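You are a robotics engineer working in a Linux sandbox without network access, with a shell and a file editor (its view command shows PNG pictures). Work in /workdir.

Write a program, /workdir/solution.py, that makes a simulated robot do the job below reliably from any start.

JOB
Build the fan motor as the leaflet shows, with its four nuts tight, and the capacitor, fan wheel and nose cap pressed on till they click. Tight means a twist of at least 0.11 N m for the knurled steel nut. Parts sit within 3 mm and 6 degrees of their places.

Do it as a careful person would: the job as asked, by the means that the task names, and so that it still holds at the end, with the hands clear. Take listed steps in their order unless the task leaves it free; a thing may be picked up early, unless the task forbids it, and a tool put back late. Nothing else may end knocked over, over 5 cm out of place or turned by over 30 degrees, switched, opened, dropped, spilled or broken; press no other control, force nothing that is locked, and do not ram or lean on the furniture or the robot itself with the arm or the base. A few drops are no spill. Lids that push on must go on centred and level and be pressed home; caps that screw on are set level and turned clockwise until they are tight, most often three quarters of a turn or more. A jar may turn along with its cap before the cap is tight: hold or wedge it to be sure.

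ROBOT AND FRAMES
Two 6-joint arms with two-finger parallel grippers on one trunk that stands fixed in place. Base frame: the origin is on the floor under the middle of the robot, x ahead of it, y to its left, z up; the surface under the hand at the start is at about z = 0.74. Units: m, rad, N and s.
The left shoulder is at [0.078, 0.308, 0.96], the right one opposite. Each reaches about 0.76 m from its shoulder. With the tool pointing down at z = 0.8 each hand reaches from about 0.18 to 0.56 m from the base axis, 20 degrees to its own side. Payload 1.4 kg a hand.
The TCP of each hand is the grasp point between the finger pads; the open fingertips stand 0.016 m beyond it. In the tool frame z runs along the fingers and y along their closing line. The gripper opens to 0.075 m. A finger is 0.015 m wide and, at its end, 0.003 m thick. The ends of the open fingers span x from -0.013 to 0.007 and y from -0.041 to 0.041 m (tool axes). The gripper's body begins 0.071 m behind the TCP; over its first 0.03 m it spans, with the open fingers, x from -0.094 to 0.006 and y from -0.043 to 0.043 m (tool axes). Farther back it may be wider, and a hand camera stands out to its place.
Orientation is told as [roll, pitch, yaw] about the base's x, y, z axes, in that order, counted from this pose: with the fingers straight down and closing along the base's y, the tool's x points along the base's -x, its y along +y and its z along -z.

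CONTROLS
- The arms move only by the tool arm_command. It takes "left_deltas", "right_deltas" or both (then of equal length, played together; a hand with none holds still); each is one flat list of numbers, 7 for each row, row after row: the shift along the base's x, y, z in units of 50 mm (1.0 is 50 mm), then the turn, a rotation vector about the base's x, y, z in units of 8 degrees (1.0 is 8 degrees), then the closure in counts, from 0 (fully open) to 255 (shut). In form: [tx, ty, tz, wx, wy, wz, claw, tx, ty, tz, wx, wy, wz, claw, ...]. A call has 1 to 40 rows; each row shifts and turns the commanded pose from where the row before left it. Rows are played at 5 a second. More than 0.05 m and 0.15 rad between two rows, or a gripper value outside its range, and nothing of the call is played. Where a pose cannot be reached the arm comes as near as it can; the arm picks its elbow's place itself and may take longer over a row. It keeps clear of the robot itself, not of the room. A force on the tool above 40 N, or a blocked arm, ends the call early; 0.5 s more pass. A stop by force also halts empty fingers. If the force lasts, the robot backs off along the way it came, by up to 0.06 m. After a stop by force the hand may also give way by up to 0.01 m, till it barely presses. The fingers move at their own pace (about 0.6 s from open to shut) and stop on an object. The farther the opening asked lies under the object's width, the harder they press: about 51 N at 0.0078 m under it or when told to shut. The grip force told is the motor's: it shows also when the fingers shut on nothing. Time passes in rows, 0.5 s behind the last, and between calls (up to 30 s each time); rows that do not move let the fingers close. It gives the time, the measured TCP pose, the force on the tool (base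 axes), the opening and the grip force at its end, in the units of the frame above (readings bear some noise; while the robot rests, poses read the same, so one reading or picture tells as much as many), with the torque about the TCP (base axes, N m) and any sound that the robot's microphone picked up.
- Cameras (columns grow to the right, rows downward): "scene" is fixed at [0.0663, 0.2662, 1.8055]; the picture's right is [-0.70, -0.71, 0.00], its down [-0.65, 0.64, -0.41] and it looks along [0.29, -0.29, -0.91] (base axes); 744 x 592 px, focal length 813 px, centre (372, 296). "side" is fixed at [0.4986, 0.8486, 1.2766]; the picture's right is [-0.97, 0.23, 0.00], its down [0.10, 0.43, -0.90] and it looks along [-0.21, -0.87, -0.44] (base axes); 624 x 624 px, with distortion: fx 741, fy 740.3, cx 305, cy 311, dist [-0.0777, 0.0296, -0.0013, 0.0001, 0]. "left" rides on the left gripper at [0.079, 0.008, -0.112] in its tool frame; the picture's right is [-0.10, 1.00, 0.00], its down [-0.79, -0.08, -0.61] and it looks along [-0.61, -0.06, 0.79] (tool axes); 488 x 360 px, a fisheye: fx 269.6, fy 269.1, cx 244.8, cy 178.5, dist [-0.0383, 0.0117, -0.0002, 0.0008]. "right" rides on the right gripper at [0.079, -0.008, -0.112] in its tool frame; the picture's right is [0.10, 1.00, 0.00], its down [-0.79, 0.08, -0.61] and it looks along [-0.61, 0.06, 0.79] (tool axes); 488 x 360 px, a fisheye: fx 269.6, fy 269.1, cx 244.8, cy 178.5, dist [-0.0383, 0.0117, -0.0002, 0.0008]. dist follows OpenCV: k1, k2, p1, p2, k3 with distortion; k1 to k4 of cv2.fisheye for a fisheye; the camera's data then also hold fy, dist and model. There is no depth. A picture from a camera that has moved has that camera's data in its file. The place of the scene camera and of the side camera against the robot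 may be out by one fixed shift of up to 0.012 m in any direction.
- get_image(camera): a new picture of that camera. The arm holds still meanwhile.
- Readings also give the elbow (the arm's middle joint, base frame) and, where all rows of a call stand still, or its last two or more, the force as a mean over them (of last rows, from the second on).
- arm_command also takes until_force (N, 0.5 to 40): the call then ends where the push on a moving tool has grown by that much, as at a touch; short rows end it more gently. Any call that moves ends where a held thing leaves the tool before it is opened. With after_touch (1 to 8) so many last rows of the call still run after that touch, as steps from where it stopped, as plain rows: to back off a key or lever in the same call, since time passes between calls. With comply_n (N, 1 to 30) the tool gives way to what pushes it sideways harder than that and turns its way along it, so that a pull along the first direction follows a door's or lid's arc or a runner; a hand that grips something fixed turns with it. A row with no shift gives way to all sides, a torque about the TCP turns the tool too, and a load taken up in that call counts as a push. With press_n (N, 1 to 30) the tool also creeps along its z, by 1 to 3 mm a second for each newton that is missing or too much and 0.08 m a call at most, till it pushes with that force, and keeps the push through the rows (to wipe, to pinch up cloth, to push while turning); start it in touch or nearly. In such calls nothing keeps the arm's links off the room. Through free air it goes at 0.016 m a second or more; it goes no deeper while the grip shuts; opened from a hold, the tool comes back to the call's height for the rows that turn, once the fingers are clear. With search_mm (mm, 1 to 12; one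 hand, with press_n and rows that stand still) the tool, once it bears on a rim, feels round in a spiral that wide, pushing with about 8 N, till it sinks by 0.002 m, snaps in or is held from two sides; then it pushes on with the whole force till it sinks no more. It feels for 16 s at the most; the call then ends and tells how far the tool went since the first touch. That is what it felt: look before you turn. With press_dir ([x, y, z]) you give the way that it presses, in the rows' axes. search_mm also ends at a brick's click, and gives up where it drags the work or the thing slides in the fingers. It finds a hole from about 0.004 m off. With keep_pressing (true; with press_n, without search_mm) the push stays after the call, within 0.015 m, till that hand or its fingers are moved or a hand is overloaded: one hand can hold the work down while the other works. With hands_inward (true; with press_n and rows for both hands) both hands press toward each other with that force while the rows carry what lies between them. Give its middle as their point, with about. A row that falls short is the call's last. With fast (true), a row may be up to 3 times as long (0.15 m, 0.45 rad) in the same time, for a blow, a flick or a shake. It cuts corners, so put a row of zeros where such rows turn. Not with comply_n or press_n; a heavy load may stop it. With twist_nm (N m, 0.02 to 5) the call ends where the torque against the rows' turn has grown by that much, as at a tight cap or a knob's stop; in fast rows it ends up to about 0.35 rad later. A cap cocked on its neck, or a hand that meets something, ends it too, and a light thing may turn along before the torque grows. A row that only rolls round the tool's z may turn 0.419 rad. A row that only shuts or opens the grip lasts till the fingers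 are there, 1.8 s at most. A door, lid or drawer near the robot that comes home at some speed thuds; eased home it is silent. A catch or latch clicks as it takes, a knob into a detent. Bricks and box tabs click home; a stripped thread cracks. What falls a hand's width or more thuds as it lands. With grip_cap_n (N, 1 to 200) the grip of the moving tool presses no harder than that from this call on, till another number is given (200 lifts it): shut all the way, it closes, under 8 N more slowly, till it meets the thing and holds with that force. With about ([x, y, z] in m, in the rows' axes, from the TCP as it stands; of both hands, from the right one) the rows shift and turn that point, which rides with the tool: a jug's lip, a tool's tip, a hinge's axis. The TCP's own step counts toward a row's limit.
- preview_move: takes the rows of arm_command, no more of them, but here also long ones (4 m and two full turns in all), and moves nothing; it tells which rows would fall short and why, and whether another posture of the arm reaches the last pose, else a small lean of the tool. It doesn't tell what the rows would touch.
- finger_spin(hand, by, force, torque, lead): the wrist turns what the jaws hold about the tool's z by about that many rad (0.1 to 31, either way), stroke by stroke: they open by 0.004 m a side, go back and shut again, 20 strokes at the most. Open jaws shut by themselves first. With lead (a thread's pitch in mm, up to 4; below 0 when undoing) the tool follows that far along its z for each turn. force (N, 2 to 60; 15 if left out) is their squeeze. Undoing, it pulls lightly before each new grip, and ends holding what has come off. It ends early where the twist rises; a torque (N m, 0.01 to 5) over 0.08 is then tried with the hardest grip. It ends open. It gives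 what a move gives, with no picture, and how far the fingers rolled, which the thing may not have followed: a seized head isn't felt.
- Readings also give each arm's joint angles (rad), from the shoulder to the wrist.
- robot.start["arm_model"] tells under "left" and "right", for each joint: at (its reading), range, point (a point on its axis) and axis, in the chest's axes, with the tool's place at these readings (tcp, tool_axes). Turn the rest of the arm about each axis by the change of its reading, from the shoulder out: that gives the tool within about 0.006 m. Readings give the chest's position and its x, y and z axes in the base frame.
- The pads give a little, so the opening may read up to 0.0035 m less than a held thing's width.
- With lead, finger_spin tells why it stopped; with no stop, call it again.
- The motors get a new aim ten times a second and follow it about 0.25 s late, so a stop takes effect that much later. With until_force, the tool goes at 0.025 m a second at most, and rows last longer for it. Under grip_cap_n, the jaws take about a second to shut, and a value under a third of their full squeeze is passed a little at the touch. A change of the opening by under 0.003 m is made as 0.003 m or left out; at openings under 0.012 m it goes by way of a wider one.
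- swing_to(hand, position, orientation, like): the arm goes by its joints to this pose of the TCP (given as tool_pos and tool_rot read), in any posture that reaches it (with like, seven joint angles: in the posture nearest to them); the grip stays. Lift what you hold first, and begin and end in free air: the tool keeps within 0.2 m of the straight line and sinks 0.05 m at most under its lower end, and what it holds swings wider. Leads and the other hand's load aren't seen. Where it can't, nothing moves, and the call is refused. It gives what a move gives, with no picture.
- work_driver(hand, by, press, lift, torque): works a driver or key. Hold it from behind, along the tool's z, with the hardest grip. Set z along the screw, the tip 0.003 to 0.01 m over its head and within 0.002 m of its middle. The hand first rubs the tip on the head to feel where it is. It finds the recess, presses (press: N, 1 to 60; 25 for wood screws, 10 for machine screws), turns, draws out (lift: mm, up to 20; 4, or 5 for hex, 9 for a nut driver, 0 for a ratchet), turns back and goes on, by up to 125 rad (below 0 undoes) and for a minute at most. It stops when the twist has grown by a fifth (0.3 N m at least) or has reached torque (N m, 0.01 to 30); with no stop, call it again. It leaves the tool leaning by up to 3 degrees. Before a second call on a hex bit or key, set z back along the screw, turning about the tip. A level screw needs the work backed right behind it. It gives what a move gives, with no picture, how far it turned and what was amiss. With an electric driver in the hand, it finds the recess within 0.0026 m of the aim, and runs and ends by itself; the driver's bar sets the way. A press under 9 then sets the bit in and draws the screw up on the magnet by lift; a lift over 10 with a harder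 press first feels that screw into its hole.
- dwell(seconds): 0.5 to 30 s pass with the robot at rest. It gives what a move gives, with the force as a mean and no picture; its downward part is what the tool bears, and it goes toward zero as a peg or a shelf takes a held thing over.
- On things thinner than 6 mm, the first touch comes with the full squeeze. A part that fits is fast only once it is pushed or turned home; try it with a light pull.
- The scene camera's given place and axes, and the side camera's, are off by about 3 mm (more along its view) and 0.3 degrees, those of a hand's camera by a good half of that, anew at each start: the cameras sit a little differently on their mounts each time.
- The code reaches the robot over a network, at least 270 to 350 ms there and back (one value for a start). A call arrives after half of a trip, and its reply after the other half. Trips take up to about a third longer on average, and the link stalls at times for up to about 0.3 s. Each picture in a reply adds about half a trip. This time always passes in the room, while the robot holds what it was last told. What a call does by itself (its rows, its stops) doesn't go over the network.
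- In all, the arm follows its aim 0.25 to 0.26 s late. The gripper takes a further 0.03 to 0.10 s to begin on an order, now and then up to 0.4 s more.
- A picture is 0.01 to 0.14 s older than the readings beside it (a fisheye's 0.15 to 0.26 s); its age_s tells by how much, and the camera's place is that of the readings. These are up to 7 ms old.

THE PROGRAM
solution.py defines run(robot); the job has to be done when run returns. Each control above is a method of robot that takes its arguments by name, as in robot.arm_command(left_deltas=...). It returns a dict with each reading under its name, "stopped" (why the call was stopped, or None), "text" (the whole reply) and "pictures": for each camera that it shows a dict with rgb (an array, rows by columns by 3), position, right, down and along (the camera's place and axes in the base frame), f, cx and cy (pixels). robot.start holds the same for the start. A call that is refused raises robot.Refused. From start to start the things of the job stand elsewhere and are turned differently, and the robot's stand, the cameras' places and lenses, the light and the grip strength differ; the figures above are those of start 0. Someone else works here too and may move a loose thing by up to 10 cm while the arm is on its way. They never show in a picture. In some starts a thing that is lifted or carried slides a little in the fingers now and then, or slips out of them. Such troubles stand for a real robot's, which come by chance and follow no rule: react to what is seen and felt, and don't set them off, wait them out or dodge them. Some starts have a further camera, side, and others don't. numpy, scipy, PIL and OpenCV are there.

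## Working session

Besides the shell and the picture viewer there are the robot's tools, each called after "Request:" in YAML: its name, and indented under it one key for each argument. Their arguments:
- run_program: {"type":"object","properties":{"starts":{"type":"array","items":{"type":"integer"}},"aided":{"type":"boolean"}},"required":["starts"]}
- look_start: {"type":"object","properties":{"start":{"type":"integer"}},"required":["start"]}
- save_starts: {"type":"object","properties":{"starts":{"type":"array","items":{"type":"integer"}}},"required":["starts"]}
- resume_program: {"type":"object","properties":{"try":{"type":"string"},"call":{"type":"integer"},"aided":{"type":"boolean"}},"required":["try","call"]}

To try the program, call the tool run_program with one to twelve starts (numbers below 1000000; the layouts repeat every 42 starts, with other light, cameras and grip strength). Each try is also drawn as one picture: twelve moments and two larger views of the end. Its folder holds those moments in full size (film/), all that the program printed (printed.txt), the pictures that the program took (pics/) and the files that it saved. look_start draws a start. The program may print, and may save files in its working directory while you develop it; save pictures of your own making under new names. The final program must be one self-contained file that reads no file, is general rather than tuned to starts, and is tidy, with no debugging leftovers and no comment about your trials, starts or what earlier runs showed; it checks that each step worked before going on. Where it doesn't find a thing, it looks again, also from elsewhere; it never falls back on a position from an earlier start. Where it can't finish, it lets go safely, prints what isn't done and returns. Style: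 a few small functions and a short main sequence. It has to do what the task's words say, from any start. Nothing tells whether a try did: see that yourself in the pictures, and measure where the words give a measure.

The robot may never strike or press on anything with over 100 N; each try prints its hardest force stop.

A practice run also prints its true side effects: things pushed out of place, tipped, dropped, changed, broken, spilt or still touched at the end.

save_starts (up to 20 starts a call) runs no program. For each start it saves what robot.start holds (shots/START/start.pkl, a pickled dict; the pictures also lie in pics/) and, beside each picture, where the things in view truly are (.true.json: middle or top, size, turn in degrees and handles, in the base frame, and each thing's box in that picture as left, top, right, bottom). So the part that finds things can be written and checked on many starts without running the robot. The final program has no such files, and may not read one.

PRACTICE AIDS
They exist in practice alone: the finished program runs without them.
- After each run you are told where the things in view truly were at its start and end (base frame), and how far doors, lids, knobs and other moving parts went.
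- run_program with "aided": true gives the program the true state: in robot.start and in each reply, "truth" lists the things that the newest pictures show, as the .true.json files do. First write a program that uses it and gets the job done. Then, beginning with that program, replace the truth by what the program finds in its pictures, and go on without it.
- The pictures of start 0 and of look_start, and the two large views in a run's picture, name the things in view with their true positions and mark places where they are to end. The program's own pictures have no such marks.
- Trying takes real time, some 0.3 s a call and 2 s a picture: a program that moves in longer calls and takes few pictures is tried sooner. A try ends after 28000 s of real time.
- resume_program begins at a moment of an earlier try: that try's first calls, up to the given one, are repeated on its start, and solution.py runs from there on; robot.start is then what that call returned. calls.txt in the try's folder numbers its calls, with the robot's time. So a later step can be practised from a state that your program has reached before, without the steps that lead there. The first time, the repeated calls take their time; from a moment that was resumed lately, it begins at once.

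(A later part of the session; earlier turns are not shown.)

Request:
run_program:
  starts: [186,156,175,204,226,292,337,403,451,630]

```text
start 186: the program ran to its end; ended at 2773 s after 1214 calls; force stops 0; side effects: fan nut0 is still touched; picture: runs/035_start186/film.png
truly, at the start (base frame, m): bronze bush middle [0.488, 0.034, 0.759], turned 70.0 degrees; oil felt ring middle [0.379, 0.08, 0.762], turned -90.0 degrees; wound motor core middle [0.464, 0.166, 0.769], turned -12.0 degrees; motor rotor middle [0.416, 0.143, 0.768], turned -118.0 degrees; red shaft collar middle [0.476, -0.047, 0.757], turned 58.0 degrees; black stud sleeve middle [0.413, 0.261, 0.76], turned -178.0 degrees; black stud sleeve middle [0.385, 0.193, 0.76], turned 21.0 degrees; black stud sleeve middle [0.353, 0.139, 0.76], turned 177.0 degrees; black stud sleeve middle [0.254, 0.051, 0.76], turned 127.0 degrees; bearing plate middle [0.449, -0.23, 0.769], turned -90.0 degrees; knurled steel nut middle [0.305, -0.225, 0.758], turned -107.0 degrees; knurled steel nut middle [0.217, -0.465, 0.758], turned -129.0 degrees; knurled steel nut middle [0.435, -0.316, 0.758], turned -114.0 degrees; knurled steel nut middle [0.256, -0.484, 0.747], turned 177.0 degrees; black run capacitor middle [0.188, -0.065, 0.756], turned -180.0 degrees; teal fan wheel middle [0.405, -0.449, 0.764], turned 30.0 degrees
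truly, at the end (base frame, m): bronze bush middle [0.38, -0.069, 0.772], turned 52.0 degrees; oil felt ring middle [0.38, -0.069, 0.775], turned -104.0 degrees; wound motor core middle [0.38, -0.068, 0.799], turned -105.0 degrees; motor rotor middle [0.381, -0.066, 0.828], turned 136.0 degrees; red shaft collar middle [0.381, -0.066, 0.816], turned 55.0 degrees; black stud sleeve middle [0.353, -0.09, 0.818], turned 172.0 degrees; black stud sleeve middle [0.408, -0.043, 0.815], turned -157.0 degrees; black stud sleeve middle [0.367, -0.033, 0.815], turned 136.0 degrees; black stud sleeve middle [0.393, -0.101, 0.818], turned 58.0 degrees; bearing plate middle [0.381, -0.066, 0.833], turned -105.0 degrees; knurled steel nut middle [0.373, -0.031, 0.945], turned -113.0 degrees; knurled steel nut middle [0.393, -0.1, 0.838], turned 169.0 degrees; knurled steel nut middle [0.436, -0.316, 0.758], turned -114.0 degrees; knurled steel nut middle [0.256, -0.484, 0.747], turned 177.0 degrees; black run capacitor middle [0.183, -0.065, 0.754], turned -180.0 degrees; teal fan wheel middle [0.405, -0.449, 0.764], turned 30.0 degrees
trying again: the capacitor is not where it was
trying again: the right arm fell short
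trying again: the capacitor is not where it was
trying again: the capacitor is not where it was
trying again: the capacitor is not where it was
FAILED 01capacitor RuntimeError('too many troubles')
trying again: the sleeve is not in its seat
trying again: the sleeve does not go in
trying again: the sleeve does not go in
trying again: the sleeve does not go in
trying again: the sleeve does not go in
FAILED 07sleeve RuntimeError('too many troubles')
trying again: the sleeve is not where it was
trying again: a nut does not go on its stud
trying again: a nut does not go on its stud
trying again: there is no free way
trying again: there is no free way
trying again: there is no free way
FAILED 12nut RuntimeError('too many troubles')

start 156: the program ran to its end; ended at 2700 s after 885 calls; force stops 0; side effects: none; picture: runs/035_start156/film.png
truly, at the start (base frame, m): bronze bush middle [0.422, 0.089, 0.759], turned 103.0 degrees; oil felt ring middle [0.379, 0.08, 0.762], turned -90.0 degrees; wound motor core middle [0.434, 0.19, 0.769], turned -90.0 degrees; motor rotor middle [0.227, 0.124, 0.813], turned 95.0 degrees; red shaft collar middle [0.378, 0.026, 0.757], turned 163.0 degrees; black stud sleeve middle [0.437, 0.275, 0.76], turned -66.0 degrees; black stud sleeve middle [0.227, -0.024, 0.76], turned 7.0 degrees; black stud sleeve middle [0.279, 0.19, 0.76], turned 175.0 degrees; black stud sleeve middle [0.27, -0.005, 0.76], turned -27.0 degrees; bearing plate middle [0.449, -0.23, 0.769], turned -90.0 degrees; knurled steel nut middle [0.166, -0.093, 0.747], turned 26.0 degrees; knurled steel nut middle [0.168, -0.265, 0.747], turned -85.0 degrees; knurled steel nut middle [0.321, -0.501, 0.747], turned -122.0 degrees; knurled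 steel nut middle [0.239, -0.401, 0.758], turned -100.0 degrees; black run capacitor middle [0.349, -0.215, 0.769], turned -90.0 degrees; teal fan wheel middle [0.399, -0.378, 0.77], turned -90.0 degrees
truly, at the end (base frame, m): bronze bush middle [0.389, -0.059, 0.769], turned 71.0 degrees; oil felt ring middle [0.389, -0.059, 0.772], turned 90.0 degrees; wound motor core middle [0.389, -0.059, 0.796], turned -90.0 degrees; motor rotor middle [0.39, -0.059, 0.825], turned 96.0 degrees; red shaft collar middle [0.377, 0.024, 0.757], turned 161.0 degrees; black stud sleeve middle [0.411, -0.029, 0.814], turned -157.0 degrees; black stud sleeve middle [0.369, -0.03, 0.814], turned 39.0 degrees; black stud sleeve middle [0.368, -0.089, 0.814], turned 147.0 degrees; black stud sleeve middle [0.41, -0.089, 0.814], turned -109.0 degrees; bearing plate middle [0.389, -0.059, 0.831], turned -90.0 degrees; knurled steel nut middle [0.166, -0.093, 0.747], turned 26.0 degrees; knurled steel nut middle [0.168, -0.265, 0.747], turned -85.0 degrees; knurled steel nut middle [0.321, -0.501, 0.747], turned -122.0 degrees; knurled steel nut middle [0.41, -0.09, 0.834], turned 137.0 degrees; black run capacitor middle [0.389, -0.127, 0.779], turned -90.0 degrees; teal fan wheel middle [0.39, -0.066, 0.868], turned -90.0 degrees
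trying again: the red collar does not sit in the fingers as it should
trying again: the red collar does not sit in the fingers as it should
trying again: the red collar does not sit in the fingers as it should
trying again: the red collar does not sit in the fingers as it should
trying again: the red collar is not where it was
FAILED 05collar RuntimeError('too many troubles')
trying again: the sleeve is stuck above its seat
trying again: the nut is not where it was
trying again: the nut is not where it was
trying again: the nut is not where it was
trying again: the nut is not where it was
trying again: the nut is not where it was
FAILED 12nut RuntimeError('too many troubles')
trying again: the nut is not where it was
trying again: the nut is not where it was
trying again: the nut is not where it was
trying again: the nut is not where it was
trying again: the nut is not where it was
FAILED 13nut RuntimeError('too many troubles')
trying again: the nut is not where it was
trying again: no hand can take the nut to its place
trying again: no hand can take the nut to its place
trying again: the fingers missed the nut
trying again: the nut is not where it was
FAILED 14nut RuntimeError('too many troubles')
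done

start 175: the program ran to its end; ended at 3339 s after 1088 calls; force stops 0; side effects: none; picture: runs/035_start175/film.png
truly, at the start (base frame, m): bronze bush middle [0.481, -0.122, 0.759], turned -102.0 degrees; oil felt ring middle [0.379, 0.03, 0.762], turned -90.0 degrees; wound motor core middle [0.457, 0.095, 0.769], turned -169.0 degrees; motor rotor middle [0.369, 0.142, 0.813], turned -7.0 degrees; red shaft collar middle [0.462, -0.006, 0.757], turned 69.0 degrees; black stud sleeve middle [0.35, 0.196, 0.76], turned 119.0 degrees; black stud sleeve middle [0.485, 0.169, 0.76], turned -94.0 degrees; black stud sleeve middle [0.268, 0.109, 0.76], turned 125.0 degrees; black stud sleeve middle [0.271, -0.178, 0.76], turned -18.0 degrees; bearing plate middle [0.449, -0.28, 0.769], turned -90.0 degrees; knurled steel nut middle [0.288, -0.258, 0.758], turned -66.0 degrees; knurled steel nut middle [0.167, -0.308, 0.747], turned -156.0 degrees; knurled steel nut middle [0.224, -0.401, 0.758], turned 141.0 degrees; knurled steel nut middle [0.292, -0.423, 0.758], turned -64.0 degrees; black run capacitor middle [0.198, -0.106, 0.758], turned 174.0 degrees; teal fan wheel middle [0.399, -0.428, 0.77], turned -90.0 degrees
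truly, at the end (base frame, m): bronze bush middle [0.389, -0.109, 0.769], turned -72.0 degrees; oil felt ring middle [0.389, -0.109, 0.772], turned -97.0 degrees; wound motor core middle [0.389, -0.109, 0.796], turned 90.0 degrees; motor rotor middle [0.389, -0.11, 0.825], turned -39.0 degrees; red shaft collar middle [0.389, -0.109, 0.813], turned 103.0 degrees; black stud sleeve middle [0.368, -0.14, 0.814], turned 111.0 degrees; black stud sleeve middle [0.409, -0.08, 0.814], turned -175.0 degrees; black stud sleeve middle [0.409, -0.14, 0.814], turned 96.0 degrees; black stud sleeve middle [0.367, -0.08, 0.814], turned 118.0 degrees; bearing plate middle [0.389, -0.11, 0.831], turned -89.0 degrees; knurled steel nut middle [0.368, -0.08, 0.834], turned -145.0 degrees; knurled steel nut middle [0.167, -0.308, 0.747], turned -156.0 degrees; knurled steel nut middle [0.41, -0.14, 0.834], turned 167.0 degrees; knurled steel nut middle [0.41, -0.08, 0.834], turned 151.0 degrees; black run capacitor middle [0.198, -0.106, 0.758], turned 175.0 degrees; teal fan wheel middle [0.389, -0.117, 0.868], turned -89.0 degrees
trying again: the capacitor is not where it was
trying again: the capacitor is not where it was
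trying again: the capacitor is not where it was
trying again: the capacitor is not where it was
trying again: the capacitor is not where it was
FAILED 01capacitor RuntimeError('too many troubles')
trying again: the sleeve is not where it was
trying again: a nut does not get tight
trying again: the right arm stopped in row 12 (right hand): the held thing left the tool; the commanded pose is now the measured one
trying again: the right arm stopped in row 13 (right hand): the held thing left the tool; the commanded pose is now the measured one
trying again: a nut came off its stud
trying again: the nut is not where it was
trying again: the nut is not where it was
FAILED 13nut RuntimeError('too many troubles')
trying again: the nut is not where it was
trying again: the nut is not where it was
trying again: the nut is not where it was
trying again: the nut is not where it was
trying again: the nut is not where it was
FAILED 14nut RuntimeError('too many troubles')
trying again: the nose cap does not sit in the fingers as it should
trying again: the nose cap is not where it was
trying again: the nose cap does not sit in the fingers as it should
trying again: there is no free way
trying again: the fingers missed the nose cap
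FAILED 16cap RuntimeError('too many troubles')

start 204: the program ran to its end; ended at 1261 s after 412 calls; force stops 0; side effects: none; picture: runs/035_start204/film.png
truly, at the start (base frame, m): bronze bush middle [0.46, -0.118, 0.759], turned 77.0 degrees; oil felt ring middle [0.529, 0.03, 0.762], turned -90.0 degrees; wound motor core middle [0.584, 0.14, 0.769], turned -90.0 degrees; motor rotor middle [0.4, 0.149, 0.813], turned 90.0 degrees; red shaft collar middle [0.455, -0.07, 0.757], turned -39.0 degrees; black stud sleeve middle [0.634, 0.2, 0.76], turned 138.0 degrees; black stud sleeve middle [0.398, -0.046, 0.76], turned -61.0 degrees; black stud sleeve middle [0.605, 0.072, 0.76], turned -44.0 degrees; black stud sleeve middle [0.395, -0.129, 0.76], turned -148.0 degrees; bearing plate middle [0.599, -0.28, 0.769], turned -90.0 degrees; knurled steel nut middle [0.318, -0.042, 0.747], turned 161.0 degrees; knurled steel nut middle [0.346, -0.547, 0.747], turned 27.0 degrees; knurled steel nut middle [0.441, -0.547, 0.747], turned -59.0 degrees; knurled steel nut middle [0.441, -0.415, 0.758], turned -82.0 degrees; black run capacitor middle [0.335, -0.166, 0.755], turned -179.0 degrees; teal fan wheel middle [0.581, -0.511, 0.764], turned 4.0 degrees
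truly, at the end (base frame, m): bronze bush middle [0.539, -0.111, 0.769], turned 91.0 degrees; oil felt ring middle [0.539, -0.111, 0.772], turned -105.0 degrees; wound motor core middle [0.472, -0.043, 0.774], turned -130.0 degrees; motor rotor middle [0.4, 0.149, 0.813], turned 90.0 degrees; red shaft collar middle [0.446, -0.075, 0.758], turned -49.0 degrees; black stud sleeve middle [0.634, 0.2, 0.76], turned 138.0 degrees; black stud sleeve middle [0.398, -0.046, 0.76], turned -61.0 degrees; black stud sleeve middle [0.605, 0.072, 0.76], turned -44.0 degrees; black stud sleeve middle [0.395, -0.129, 0.76], turned -148.0 degrees; bearing plate middle [0.599, -0.28, 0.769], turned -90.0 degrees; knurled steel nut middle [0.318, -0.042, 0.747], turned 161.0 degrees; knurled steel nut middle [0.346, -0.547, 0.747], turned 27.0 degrees; knurled steel nut middle [0.441, -0.547, 0.747], turned -59.0 degrees; knurled steel nut middle [0.441, -0.415, 0.758], turned -82.0 degrees; black run capacitor middle [0.335, -0.166, 0.755], turned -179.0 degrees; teal fan wheel middle [0.581, -0.511, 0.764], turned 4.0 degrees
trying again: the capacitor is not where it was
trying again: no hand can take the capacitor to its place
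trying again: no hand can take the capacitor to its place
trying again: the capacitor is not where it was
trying again: the capacitor is not where it was
FAILED 01capacitor RuntimeError('too many troubles')
trying again: the left arm stopped in row 18 (left hand): the held thing left the tool; the commanded pose is now the measured one
trying again: the core is not where it was
trying again: the core is not where it was
trying again: the core is not where it was
trying again: the core is not where it was
FAILED 03core RuntimeError('too many troubles')

start 226: the program ran to its end; ended at 2634 s after 835 calls; force stops 0; side effects: none; picture: runs/035_start226/film.png
truly, at the start (base frame, m): bronze bush middle [0.303, -0.045, 0.759], turned -147.0 degrees; oil felt ring middle [0.379, 0.08, 0.762], turned -90.0 degrees; wound motor core middle [0.466, 0.151, 0.769], turned -71.0 degrees; motor rotor middle [0.256, -0.047, 0.813], turned 79.0 degrees; red shaft collar middle [0.355, 0.039, 0.757], turned 10.0 degrees; black stud sleeve middle [0.449, 0.266, 0.76], turned 45.0 degrees; black stud sleeve middle [0.366, 0.181, 0.76], turned 3.0 degrees; black stud sleeve middle [0.277, 0.088, 0.76], turned 162.0 degrees; black stud sleeve middle [0.334, -0.195, 0.76], turned 176.0 degrees; bearing plate middle [0.449, -0.23, 0.769], turned -90.0 degrees; knurled steel nut middle [0.296, -0.216, 0.758], turned -22.0 degrees; knurled steel nut middle [0.184, -0.423, 0.747], turned -132.0 degrees; knurled steel nut middle [0.29, -0.348, 0.758], turned -154.0 degrees; knurled steel nut middle [0.245, -0.416, 0.758], turned 3.0 degrees; black run capacitor middle [0.183, 0.068, 0.754], turned -180.0 degrees; teal fan wheel middle [0.399, -0.377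, 0.77], turned -90.0 degrees
truly, at the end (base frame, m): bronze bush middle [0.389, -0.059, 0.769], turned -105.0 degrees; oil felt ring middle [0.389, -0.059, 0.772], turned -91.0 degrees; wound motor core middle [0.39, -0.06, 0.796], turned -91.0 degrees; motor rotor middle [0.389, -0.059, 0.825], turned 58.0 degrees; red shaft collar middle [0.389, -0.059, 0.813], turned 34.0 degrees; black stud sleeve middle [0.368, -0.089, 0.814], turned -55.0 degrees; black stud sleeve middle [0.368, -0.029, 0.814], turned -34.0 degrees; black stud sleeve middle [0.409, -0.089, 0.814], turned 177.0 degrees; black stud sleeve middle [0.41, -0.029, 0.814], turned -74.0 degrees; bearing plate middle [0.389, -0.059, 0.831], turned -90.0 degrees; knurled steel nut middle [0.369, -0.029, 0.834], turned 133.0 degrees; knurled steel nut middle [0.184, -0.423, 0.747], turned -132.0 degrees; knurled steel nut middle [0.41, -0.09, 0.834], turned 16.0 degrees; knurled steel nut middle [0.245, -0.416, 0.758], turned 3.0 degrees; black run capacitor middle [0.182, 0.068, 0.75], turned -180.0 degrees; teal fan wheel middle [0.389, -0.067, 0.868], turned -90.0 degrees
trying again: the capacitor is not where it was
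trying again: the capacitor is not where it was
trying again: the capacitor is not where it was
trying again: the capacitor is not where it was
trying again: the capacitor is not where it was
FAILED 01capacitor RuntimeError('too many troubles')
trying again: the right arm stopped in row 6 (right hand): the held thing left the tool; the commanded pose is now the measured one
trying again: a nut does not get tight
trying again: a nut does not get tight
trying again: the nut is not where it was
trying again: the nut is not where it was
trying again: the nut is not where it was
trying again: the nut is not where it was
trying again: the nut is not where it was
FAILED 13nut RuntimeError('too many troubles')
trying again: the nut is not where it was
trying again: the nut is not where it was
trying again: the nut is not where it was
trying again: the nut is not where it was
trying again: the nut is not where it was
FAILED 14nut RuntimeError('too many troubles')
done

start 292: the program ran to its end; ended at 2690 s after 965 calls; force stops 0; side effects: none; picture: runs/035_start292/film.png
truly, at the start (base frame, m): bronze bush middle [0.359, -0.124, 0.759], turned 1.0 degrees; oil felt ring middle [0.429, 0.03, 0.762], turned -90.0 degrees; wound motor core middle [0.474, 0.166, 0.769], turned 171.0 degrees; motor rotor middle [0.379, 0.14, 0.813], turned -90.0 degrees; red shaft collar middle [0.39, -0.002, 0.757], turned 179.0 degrees; black stud sleeve middle [0.297, 0.29, 0.749], turned -33.0 degrees; black stud sleeve middle [0.322, 0.089, 0.76], turned -164.0 degrees; black stud sleeve middle [0.378, 0.087, 0.76], turned -55.0 degrees; black stud sleeve middle [0.3, -0.09, 0.76], turned 136.0 degrees; bearing plate middle [0.499, -0.28, 0.769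], turned -90.0 degrees; knurled steel nut middle [0.261, -0.212, 0.758], turned 165.0 degrees; knurled steel nut middle [0.252, -0.317, 0.758], turned 33.0 degrees; knurled steel nut middle [0.283, -0.508, 0.758], turned 129.0 degrees; knurled steel nut middle [0.365, -0.514, 0.758], turned 47.0 degrees; black run capacitor middle [0.235, -0.108, 0.755], turned -180.0 degrees; teal fan wheel middle [0.466, -0.501, 0.765], turned 6.0 degrees
truly, at the end (base frame, m): bronze bush middle [0.439, -0.109, 0.769], turned -1.0 degrees; oil felt ring middle [0.439, -0.11, 0.772], turned 91.0 degrees; wound motor core middle [0.44, -0.11, 0.796], turned 89.0 degrees; motor rotor middle [0.439, -0.109, 0.825], turned -120.0 degrees; red shaft collar middle [0.439, -0.11, 0.813], turned 104.0 degrees; black stud sleeve middle [0.417, -0.139, 0.814], turned -3.0 degrees; black stud sleeve middle [0.459, -0.139, 0.814], turned 92.0 degrees; black stud sleeve middle [0.418, -0.079, 0.814], turned -94.0 degrees; black stud sleeve middle [0.46, -0.079, 0.814], turned 138.0 degrees; bearing plate middle [0.439, -0.109, 0.831], turned -90.0 degrees; knurled steel nut middle [0.46, -0.14, 0.834], turned -143.0 degrees; knurled steel nut middle [0.418, -0.139, 0.834], turned 116.0 degrees; knurled steel nut middle [0.418, -0.079, 0.834], turned -168.0 degrees; knurled steel nut middle [0.46, -0.08, 0.834], turned -105.0 degrees; black run capacitor middle [0.439, -0.177, 0.779], turned 89.0 degrees; teal fan wheel middle [0.446, -0.105, 0.868], turned 30.0 degrees
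trying again: the capacitor is not where it was
trying again: the capacitor is not where it was
trying again: the capacitor does not sit in the fingers as it should
trying again: the capacitor is not where it was
trying again: the red collar does not sit in the fingers as it should
trying again: the right arm stopped in row 8 (right hand): the held thing left the tool; the commanded pose is now the measured one
done

start 337: the program ran to its end; ended at 1909 s after 705 calls; force stops 0; side effects: none; picture: runs/035_start337/film.png
truly, at the start (base frame, m): bronze bush middle [0.495, -0.03, 0.759], turned 127.0 degrees; oil felt ring middle [0.379, 0.03, 0.762], turned -90.0 degrees; wound motor core middle [0.424, 0.113, 0.769], turned -105.0 degrees; motor rotor middle [0.28, -0.075, 0.813], turned -10.0 degrees; red shaft collar middle [0.307, -0.02, 0.757], turned -138.0 degrees; black stud sleeve middle [0.205, 0.277, 0.76], turned -148.0 degrees; black stud sleeve middle [0.263, 0.054, 0.76], turned -124.0 degrees; black stud sleeve middle [0.314, 0.081, 0.76], turned 70.0 degrees; black stud sleeve middle [0.486, 0.131, 0.76], turned 77.0 degrees; bearing plate middle [0.449, -0.28, 0.769], turned -90.0 degrees; knurled steel nut middle [0.217, -0.231, 0.758], turned 123.0 degrees; knurled steel nut middle [0.184, -0.344, 0.747], turned 32.0 degrees; knurled steel nut middle [0.238, -0.434, 0.758], turned -88.0 degrees; knurled steel nut middle [0.239, -0.406, 0.758], turned -90.0 degrees; black run capacitor middle [0.387, -0.28, 0.758], turned 6.0 degrees; teal fan wheel middle [0.374, -0.459, 0.766], turned -80.0 degrees
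truly, at the end (base frame, m): bronze bush middle [0.389, -0.109, 0.769], turned 145.0 degrees; oil felt ring middle [0.389, -0.109, 0.772], turned -104.0 degrees; wound motor core middle [0.39, -0.109, 0.796], turned -90.0 degrees; motor rotor middle [0.389, -0.109, 0.825], turned -27.0 degrees; red shaft collar middle [0.389, -0.109, 0.813], turned 161.0 degrees; black stud sleeve middle [0.368, -0.139, 0.814], turned 62.0 degrees; black stud sleeve middle [0.368, -0.08, 0.814], turned -109.0 degrees; black stud sleeve middle [0.41, -0.14, 0.814], turned 38.0 degrees; black stud sleeve middle [0.41, -0.079, 0.814], turned -14.0 degrees; bearing plate middle [0.39, -0.109, 0.831], turned -90.0 degrees; knurled steel nut middle [0.217, -0.231, 0.758], turned 123.0 degrees; knurled steel nut middle [0.184, -0.344, 0.747], turned 32.0 degrees; knurled steel nut middle [0.238, -0.434, 0.758], turned -88.0 degrees; knurled steel nut middle [0.239, -0.406, 0.758], turned -90.0 degrees; black run capacitor middle [0.388, -0.178, 0.78], turned 90.0 degrees; teal fan wheel middle [0.389, -0.117, 0.868], turned -90.0 degrees
trying again: the red collar does not sit in the fingers as it should
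trying again: the nut is not where it was
trying again: the nut is not where it was
trying again: the nut is not where it was
trying again: the nut is not where it was
trying again: the nut is not where it was
FAILED 11nut RuntimeError('too many troubles')
trying again: the nut is not where it was
trying again: the nut is not where it was
trying again: the nut is not where it was
trying again: the nut is not where it was
trying again: the nut is not where it was
FAILED 12nut RuntimeError('too many troubles')
trying again: the nut is not where it was
trying again: the nut is not where it was
trying again: the nut is not where it was
trying again: the nut is not where it was
trying again: the nut is not where it was
FAILED 13nut RuntimeError('too many troubles')
trying again: the nut is not where it was
trying again: the nut is not where it was
trying again: the nut is not where it was
trying again: the nut is not where it was
trying again: the nut is not where it was
FAILED 14nut RuntimeError('too many troubles')
done

start 403: the program ran to its end; ended at 3516 s after 1460 calls; force stops 0; side effects: none; picture: runs/035_start403/film.png
truly, at the start (base frame, m): bronze bush middle [0.441, -0.049, 0.759], turned 137.0 degrees; oil felt ring middle [0.529, 0.08, 0.762], turned -90.0 degrees; wound motor core middle [0.594, 0.22, 0.769], turned -139.0 degrees; motor rotor middle [0.393, 0.116, 0.813], turned 156.0 degrees; red shaft collar middle [0.593, 0.078, 0.757], turned -121.0 degrees; black stud sleeve middle [0.393, 0.267, 0.76], turned -18.0 degrees; black stud sleeve middle [0.371, -0.126, 0.76], turned 34.0 degrees; black stud sleeve middle [0.428, -0.099, 0.76], turned -63.0 degrees; black stud sleeve middle [0.454, 0.132, 0.76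], turned 71.0 degrees; bearing plate middle [0.599, -0.23, 0.769], turned -90.0 degrees; knurled steel nut middle [0.432, -0.217, 0.758], turned -122.0 degrees; knurled steel nut middle [0.334, -0.417, 0.747], turned 140.0 degrees; knurled steel nut middle [0.391, -0.455, 0.758], turned 157.0 degrees; knurled steel nut middle [0.468, -0.484, 0.747], turned 2.0 degrees; black run capacitor middle [0.499, -0.215, 0.769], turned -90.0 degrees; teal fan wheel middle [0.549, -0.378, 0.77], turned -90.0 degrees
truly, at the end (base frame, m): bronze bush middle [0.541, -0.06, 0.769], turned 137.0 degrees; oil felt ring middle [0.54, -0.059, 0.772], turned -91.0 degrees; wound motor core middle [0.54, -0.06, 0.796], turned -91.0 degrees; motor rotor middle [0.541, -0.06, 0.825], turned 138.0 degrees; red shaft collar middle [0.541, -0.06, 0.813], turned -122.0 degrees; black stud sleeve middle [0.52, -0.089, 0.814], turned -19.0 degrees; black stud sleeve middle [0.52, -0.03, 0.814], turned 49.0 degrees; black stud sleeve middle [0.563, -0.03, 0.814], turned -65.0 degrees; black stud sleeve middle [0.561, -0.09, 0.814], turned 103.0 degrees; bearing plate middle [0.541, -0.059, 0.831], turned -91.0 degrees; knurled steel nut middle [0.562, -0.03, 0.834], turned -152.0 degrees; knurled steel nut middle [0.561, -0.09, 0.834], turned 158.0 degrees; knurled steel nut middle [0.52, -0.029, 0.834], turned 123.0 degrees; knurled steel nut middle [0.526, -0.081, 0.834], turned 122.0 degrees; black run capacitor middle [0.54, -0.128, 0.78], turned -91.0 degrees; teal fan wheel middle [0.541, -0.067, 0.868], turned -90.0 degrees
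trying again: the core is not where it was
trying again: a nut does not go on its stud
trying again: a nut does not go on its stud
trying again: the nut is not where it was
trying again: the nut is not where it was
trying again: no hand can take the nut to its place
trying again: the nut is not in its seat
trying again: the nut is not where it was
FAILED 14nut RuntimeError('too many troubles')
trying again: the nose cap is not where it was
trying again: the fingers missed the nose cap
trying again: the nose cap is not where it was
trying again: no hand can take the nose cap to its place
trying again: the nose cap is not where it was
FAILED 16cap RuntimeError('too many troubles')

start 451: the program ran to its end; ended at 3826 s after 1730 calls; force stops 0; side effects: none; picture: runs/035_start451/film.png
truly, at the start (base frame, m): bronze bush middle [0.634, -0.076, 0.759], turned -28.0 degrees; oil felt ring middle [0.529, 0.03, 0.762], turned -90.0 degrees; wound motor core middle [0.601, 0.105, 0.769], turned 104.0 degrees; motor rotor middle [0.509, 0.086, 0.813], turned -31.0 degrees; red shaft collar middle [0.564, -0.026, 0.757], turned 138.0 degrees; black stud sleeve middle [0.386, 0.253, 0.76], turned -53.0 degrees; black stud sleeve middle [0.426, 0.01, 0.76], turned -3.0 degrees; black stud sleeve middle [0.424, 0.122, 0.76], turned -110.0 degrees; black stud sleeve middle [0.601, -0.181, 0.76], turned -85.0 degrees; bearing plate middle [0.599, -0.28, 0.769], turned -90.0 degrees; knurled steel nut middle [0.335, -0.074, 0.747], turned -91.0 degrees; knurled steel nut middle [0.326, -0.413, 0.747], turned -88.0 degrees; knurled steel nut middle [0.423, -0.421, 0.758], turned -167.0 degrees; knurled steel nut middle [0.497, -0.361, 0.758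], turned 152.0 degrees; black run capacitor middle [0.359, -0.23, 0.758], turned 143.0 degrees; teal fan wheel middle [0.54, -0.47, 0.766], turned 82.0 degrees
truly, at the end (base frame, m): bronze bush middle [0.541, -0.109, 0.769], turned 20.0 degrees; oil felt ring middle [0.541, -0.109, 0.772], turned -132.0 degrees; wound motor core middle [0.541, -0.109, 0.796], turned 89.0 degrees; motor rotor middle [0.541, -0.109, 0.825], turned -41.0 degrees; red shaft collar middle [0.542, -0.109, 0.813], turned 128.0 degrees; black stud sleeve middle [0.562, -0.08, 0.814], turned -79.0 degrees; black stud sleeve middle [0.52, -0.079, 0.814], turned -78.0 degrees; black stud sleeve middle [0.52, -0.139, 0.814], turned -52.0 degrees; bearing plate middle [0.541, -0.11, 0.831], turned -91.0 degrees; knurled steel nut middle [0.335, -0.074, 0.747], turned -91.0 degrees; knurled steel nut middle [0.605, -0.268, 0.768], turned -67.0 degrees; knurled steel nut middle [0.515, -0.099, 0.834], turned -161.0 degrees; knurled steel nut middle [0.563, -0.08, 0.834], turned 166.0 degrees; black run capacitor middle [0.541, -0.177, 0.78], turned 89.0 degrees; teal fan wheel middle [0.535, -0.106, 0.868], turned 150.0 degrees; white nose cap middle [0.38, -0.478, 0.761], turned 55.0 degrees
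trying again: a nut does not go on its stud
trying again: a nut does not go on its stud
trying again: a nut does not go on its stud
trying again: a nut does not go on its stud
trying again: a nut does not go on its stud
FAILED 11nut RuntimeError('too many troubles')
trying again: a nut came off its stud
trying again: no hand can take the nut to its place
trying again: no hand can take the nut to its place
trying again: the nut is not where it was
trying again: no hand can take the nut to its place
FAILED 12nut RuntimeError('too many troubles')
trying again: the nut is not where it was
trying again: no hand can take the nut to its place
trying again: the nut is not where it was
trying again: a nut does not go on its stud
trying again: no hand can take the nut to its place
trying again: the nut is not where it was
trying again: the nut is not where it was
trying again: no hand can take the nut to its place
trying again: the nut is not where it was
FAILED 14nut RuntimeError('too many troubles')
trying again: the nose cap does not sit in the fingers as it should
trying again: the nose cap is not where it was
trying again: no hand can take the nose cap to its place
trying again: no hand can take the nose cap to its place
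trying again: the nose cap is not where it was
FAILED 16cap RuntimeError('too many troubles')

start 630: the program ran to its end; ended at 2598 s after 902 calls; force stops 0; side effects: none; picture: runs/035_start630/film.png
truly, at the start (base frame, m): bronze bush middle [0.39, 0.113, 0.759], turned -14.0 degrees; oil felt ring middle [0.429, 0.13, 0.762], turned -90.0 degrees; wound motor core middle [0.461, 0.219, 0.769], turned -161.0 degrees; motor rotor middle [0.268, 0.05, 0.813], turned -2.0 degrees; red shaft collar middle [0.534, 0.065, 0.757], turned -142.0 degrees; black stud sleeve middle [0.376, 0.287, 0.76], turned 177.0 degrees; black stud sleeve middle [0.388, 0.188, 0.76], turned 121.0 degrees; black stud sleeve middle [0.528, 0.22, 0.76], turned -109.0 degrees; black stud sleeve middle [0.345, -0.114, 0.76], turned 4.0 degrees; bearing plate middle [0.499, -0.18, 0.769], turned -90.0 degrees; knurled steel nut middle [0.439, -0.163, 0.758], turned -180.0 degrees; knurled steel nut middle [0.338, -0.192, 0.758], turned -153.0 degrees; knurled steel nut middle [0.339, -0.277, 0.758], turned -167.0 degrees; knurled steel nut middle [0.345, -0.323, 0.758], turned 122.0 degrees; black run capacitor middle [0.262, -0.001, 0.758], turned -169.0 degrees; teal fan wheel middle [0.455, -0.332, 0.77], turned 81.0 degrees
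truly, at the end (base frame, m): bronze bush middle [0.44, -0.009, 0.769], turned -45.0 degrees; oil felt ring middle [0.439, -0.01, 0.772], turned 92.0 degrees; wound motor core middle [0.44, -0.01, 0.796], turned 89.0 degrees; motor rotor middle [0.44, -0.009, 0.825], turned 11.0 degrees; red shaft collar middle [0.44, -0.01, 0.813], turned -174.0 degrees; black stud sleeve middle [0.417, -0.039, 0.814], turned 57.0 degrees; black stud sleeve middle [0.418, 0.021, 0.814], turned 111.0 degrees; black stud sleeve middle [0.46, 0.021, 0.814], turned 39.0 degrees; black stud sleeve middle [0.459, -0.039, 0.814], turned 24.0 degrees; bearing plate middle [0.439, -0.009, 0.831], turned -90.0 degrees; knurled steel nut middle [0.419, 0.021, 0.834], turned 147.0 degrees; knurled steel nut middle [0.461, 0.02, 0.834], turned 140.0 degrees; knurled steel nut middle [0.46, -0.04, 0.834], turned 66.0 degrees; knurled steel nut middle [0.418, -0.039, 0.834], turned 107.0 degrees; black run capacitor middle [0.439, -0.078, 0.78], turned 89.0 degrees; teal fan wheel middle [0.433, -0.005, 0.868], turned 149.0 degrees
trying again: the nut lies the other way round
trying again: the arm does not get there
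trying again: the nut lies the other way round
trying again: a nut does not get tight
done
```

```bash
cd /workdir && ls && wc -l src/*.py
```

```text
a.txt
b.txt
ba.py
ba0.pkl
ba0.py
ba1.pkl
ba_after.pkl
ba_before.pkl
ba_parts.pkl
build.py
cal0.py
calib.pkl
dev.py
devdraw.py
devrun.py
ed.py
edge0.py
exp1.py
exp2.py
geo0.py
lib0.py
models.py
mont.py
o1.txt
o2.txt
old
pics
poses6.pkl
runs
shots
sm.sh
solution.py
src
src_032
src_035
st1.py
start0
t1.py
t10.py
t11.py
t12.py
t13.py
t14.py
t15.py
t16.py
t17.py
t17a.txt
t17b.txt
t18.py
t19.py
t2.py
t20.py
t21.py
t22.py
t23.py
t24.py
t25.py
t26.py
t27.py
t28.py
t29.py
t3.py
t30.py
t31.py
t32.py
t33.py
t34.py
t35.py
t36.py
t4.py
t40.py
t41.py
t42.py
t43.py
t44.py
t45.py
t46.py
t47.py
t48.py
t49.py
t5.py
t50.py
t51.py
t52.py
t6.py
t7.py
t8.py
t9.py
tools.py
truth.py
v
x1.py
x2.py
x3.py
x4.py
x5.py
x6.py
x7.py
x_survey.py
xa.py
xb.py
xc.py
   76 src/a_head.py
   82 src/b_shape.py
  143 src/c_vision.py
  146 src/d_parts.py
   46 src/e_chain.py
  153 src/e_find.py
  173 src/f_arm.py
  198 src/g_cell.py
  189 src/h_plan.py
  367 src/i_work.py
 1573 total
```

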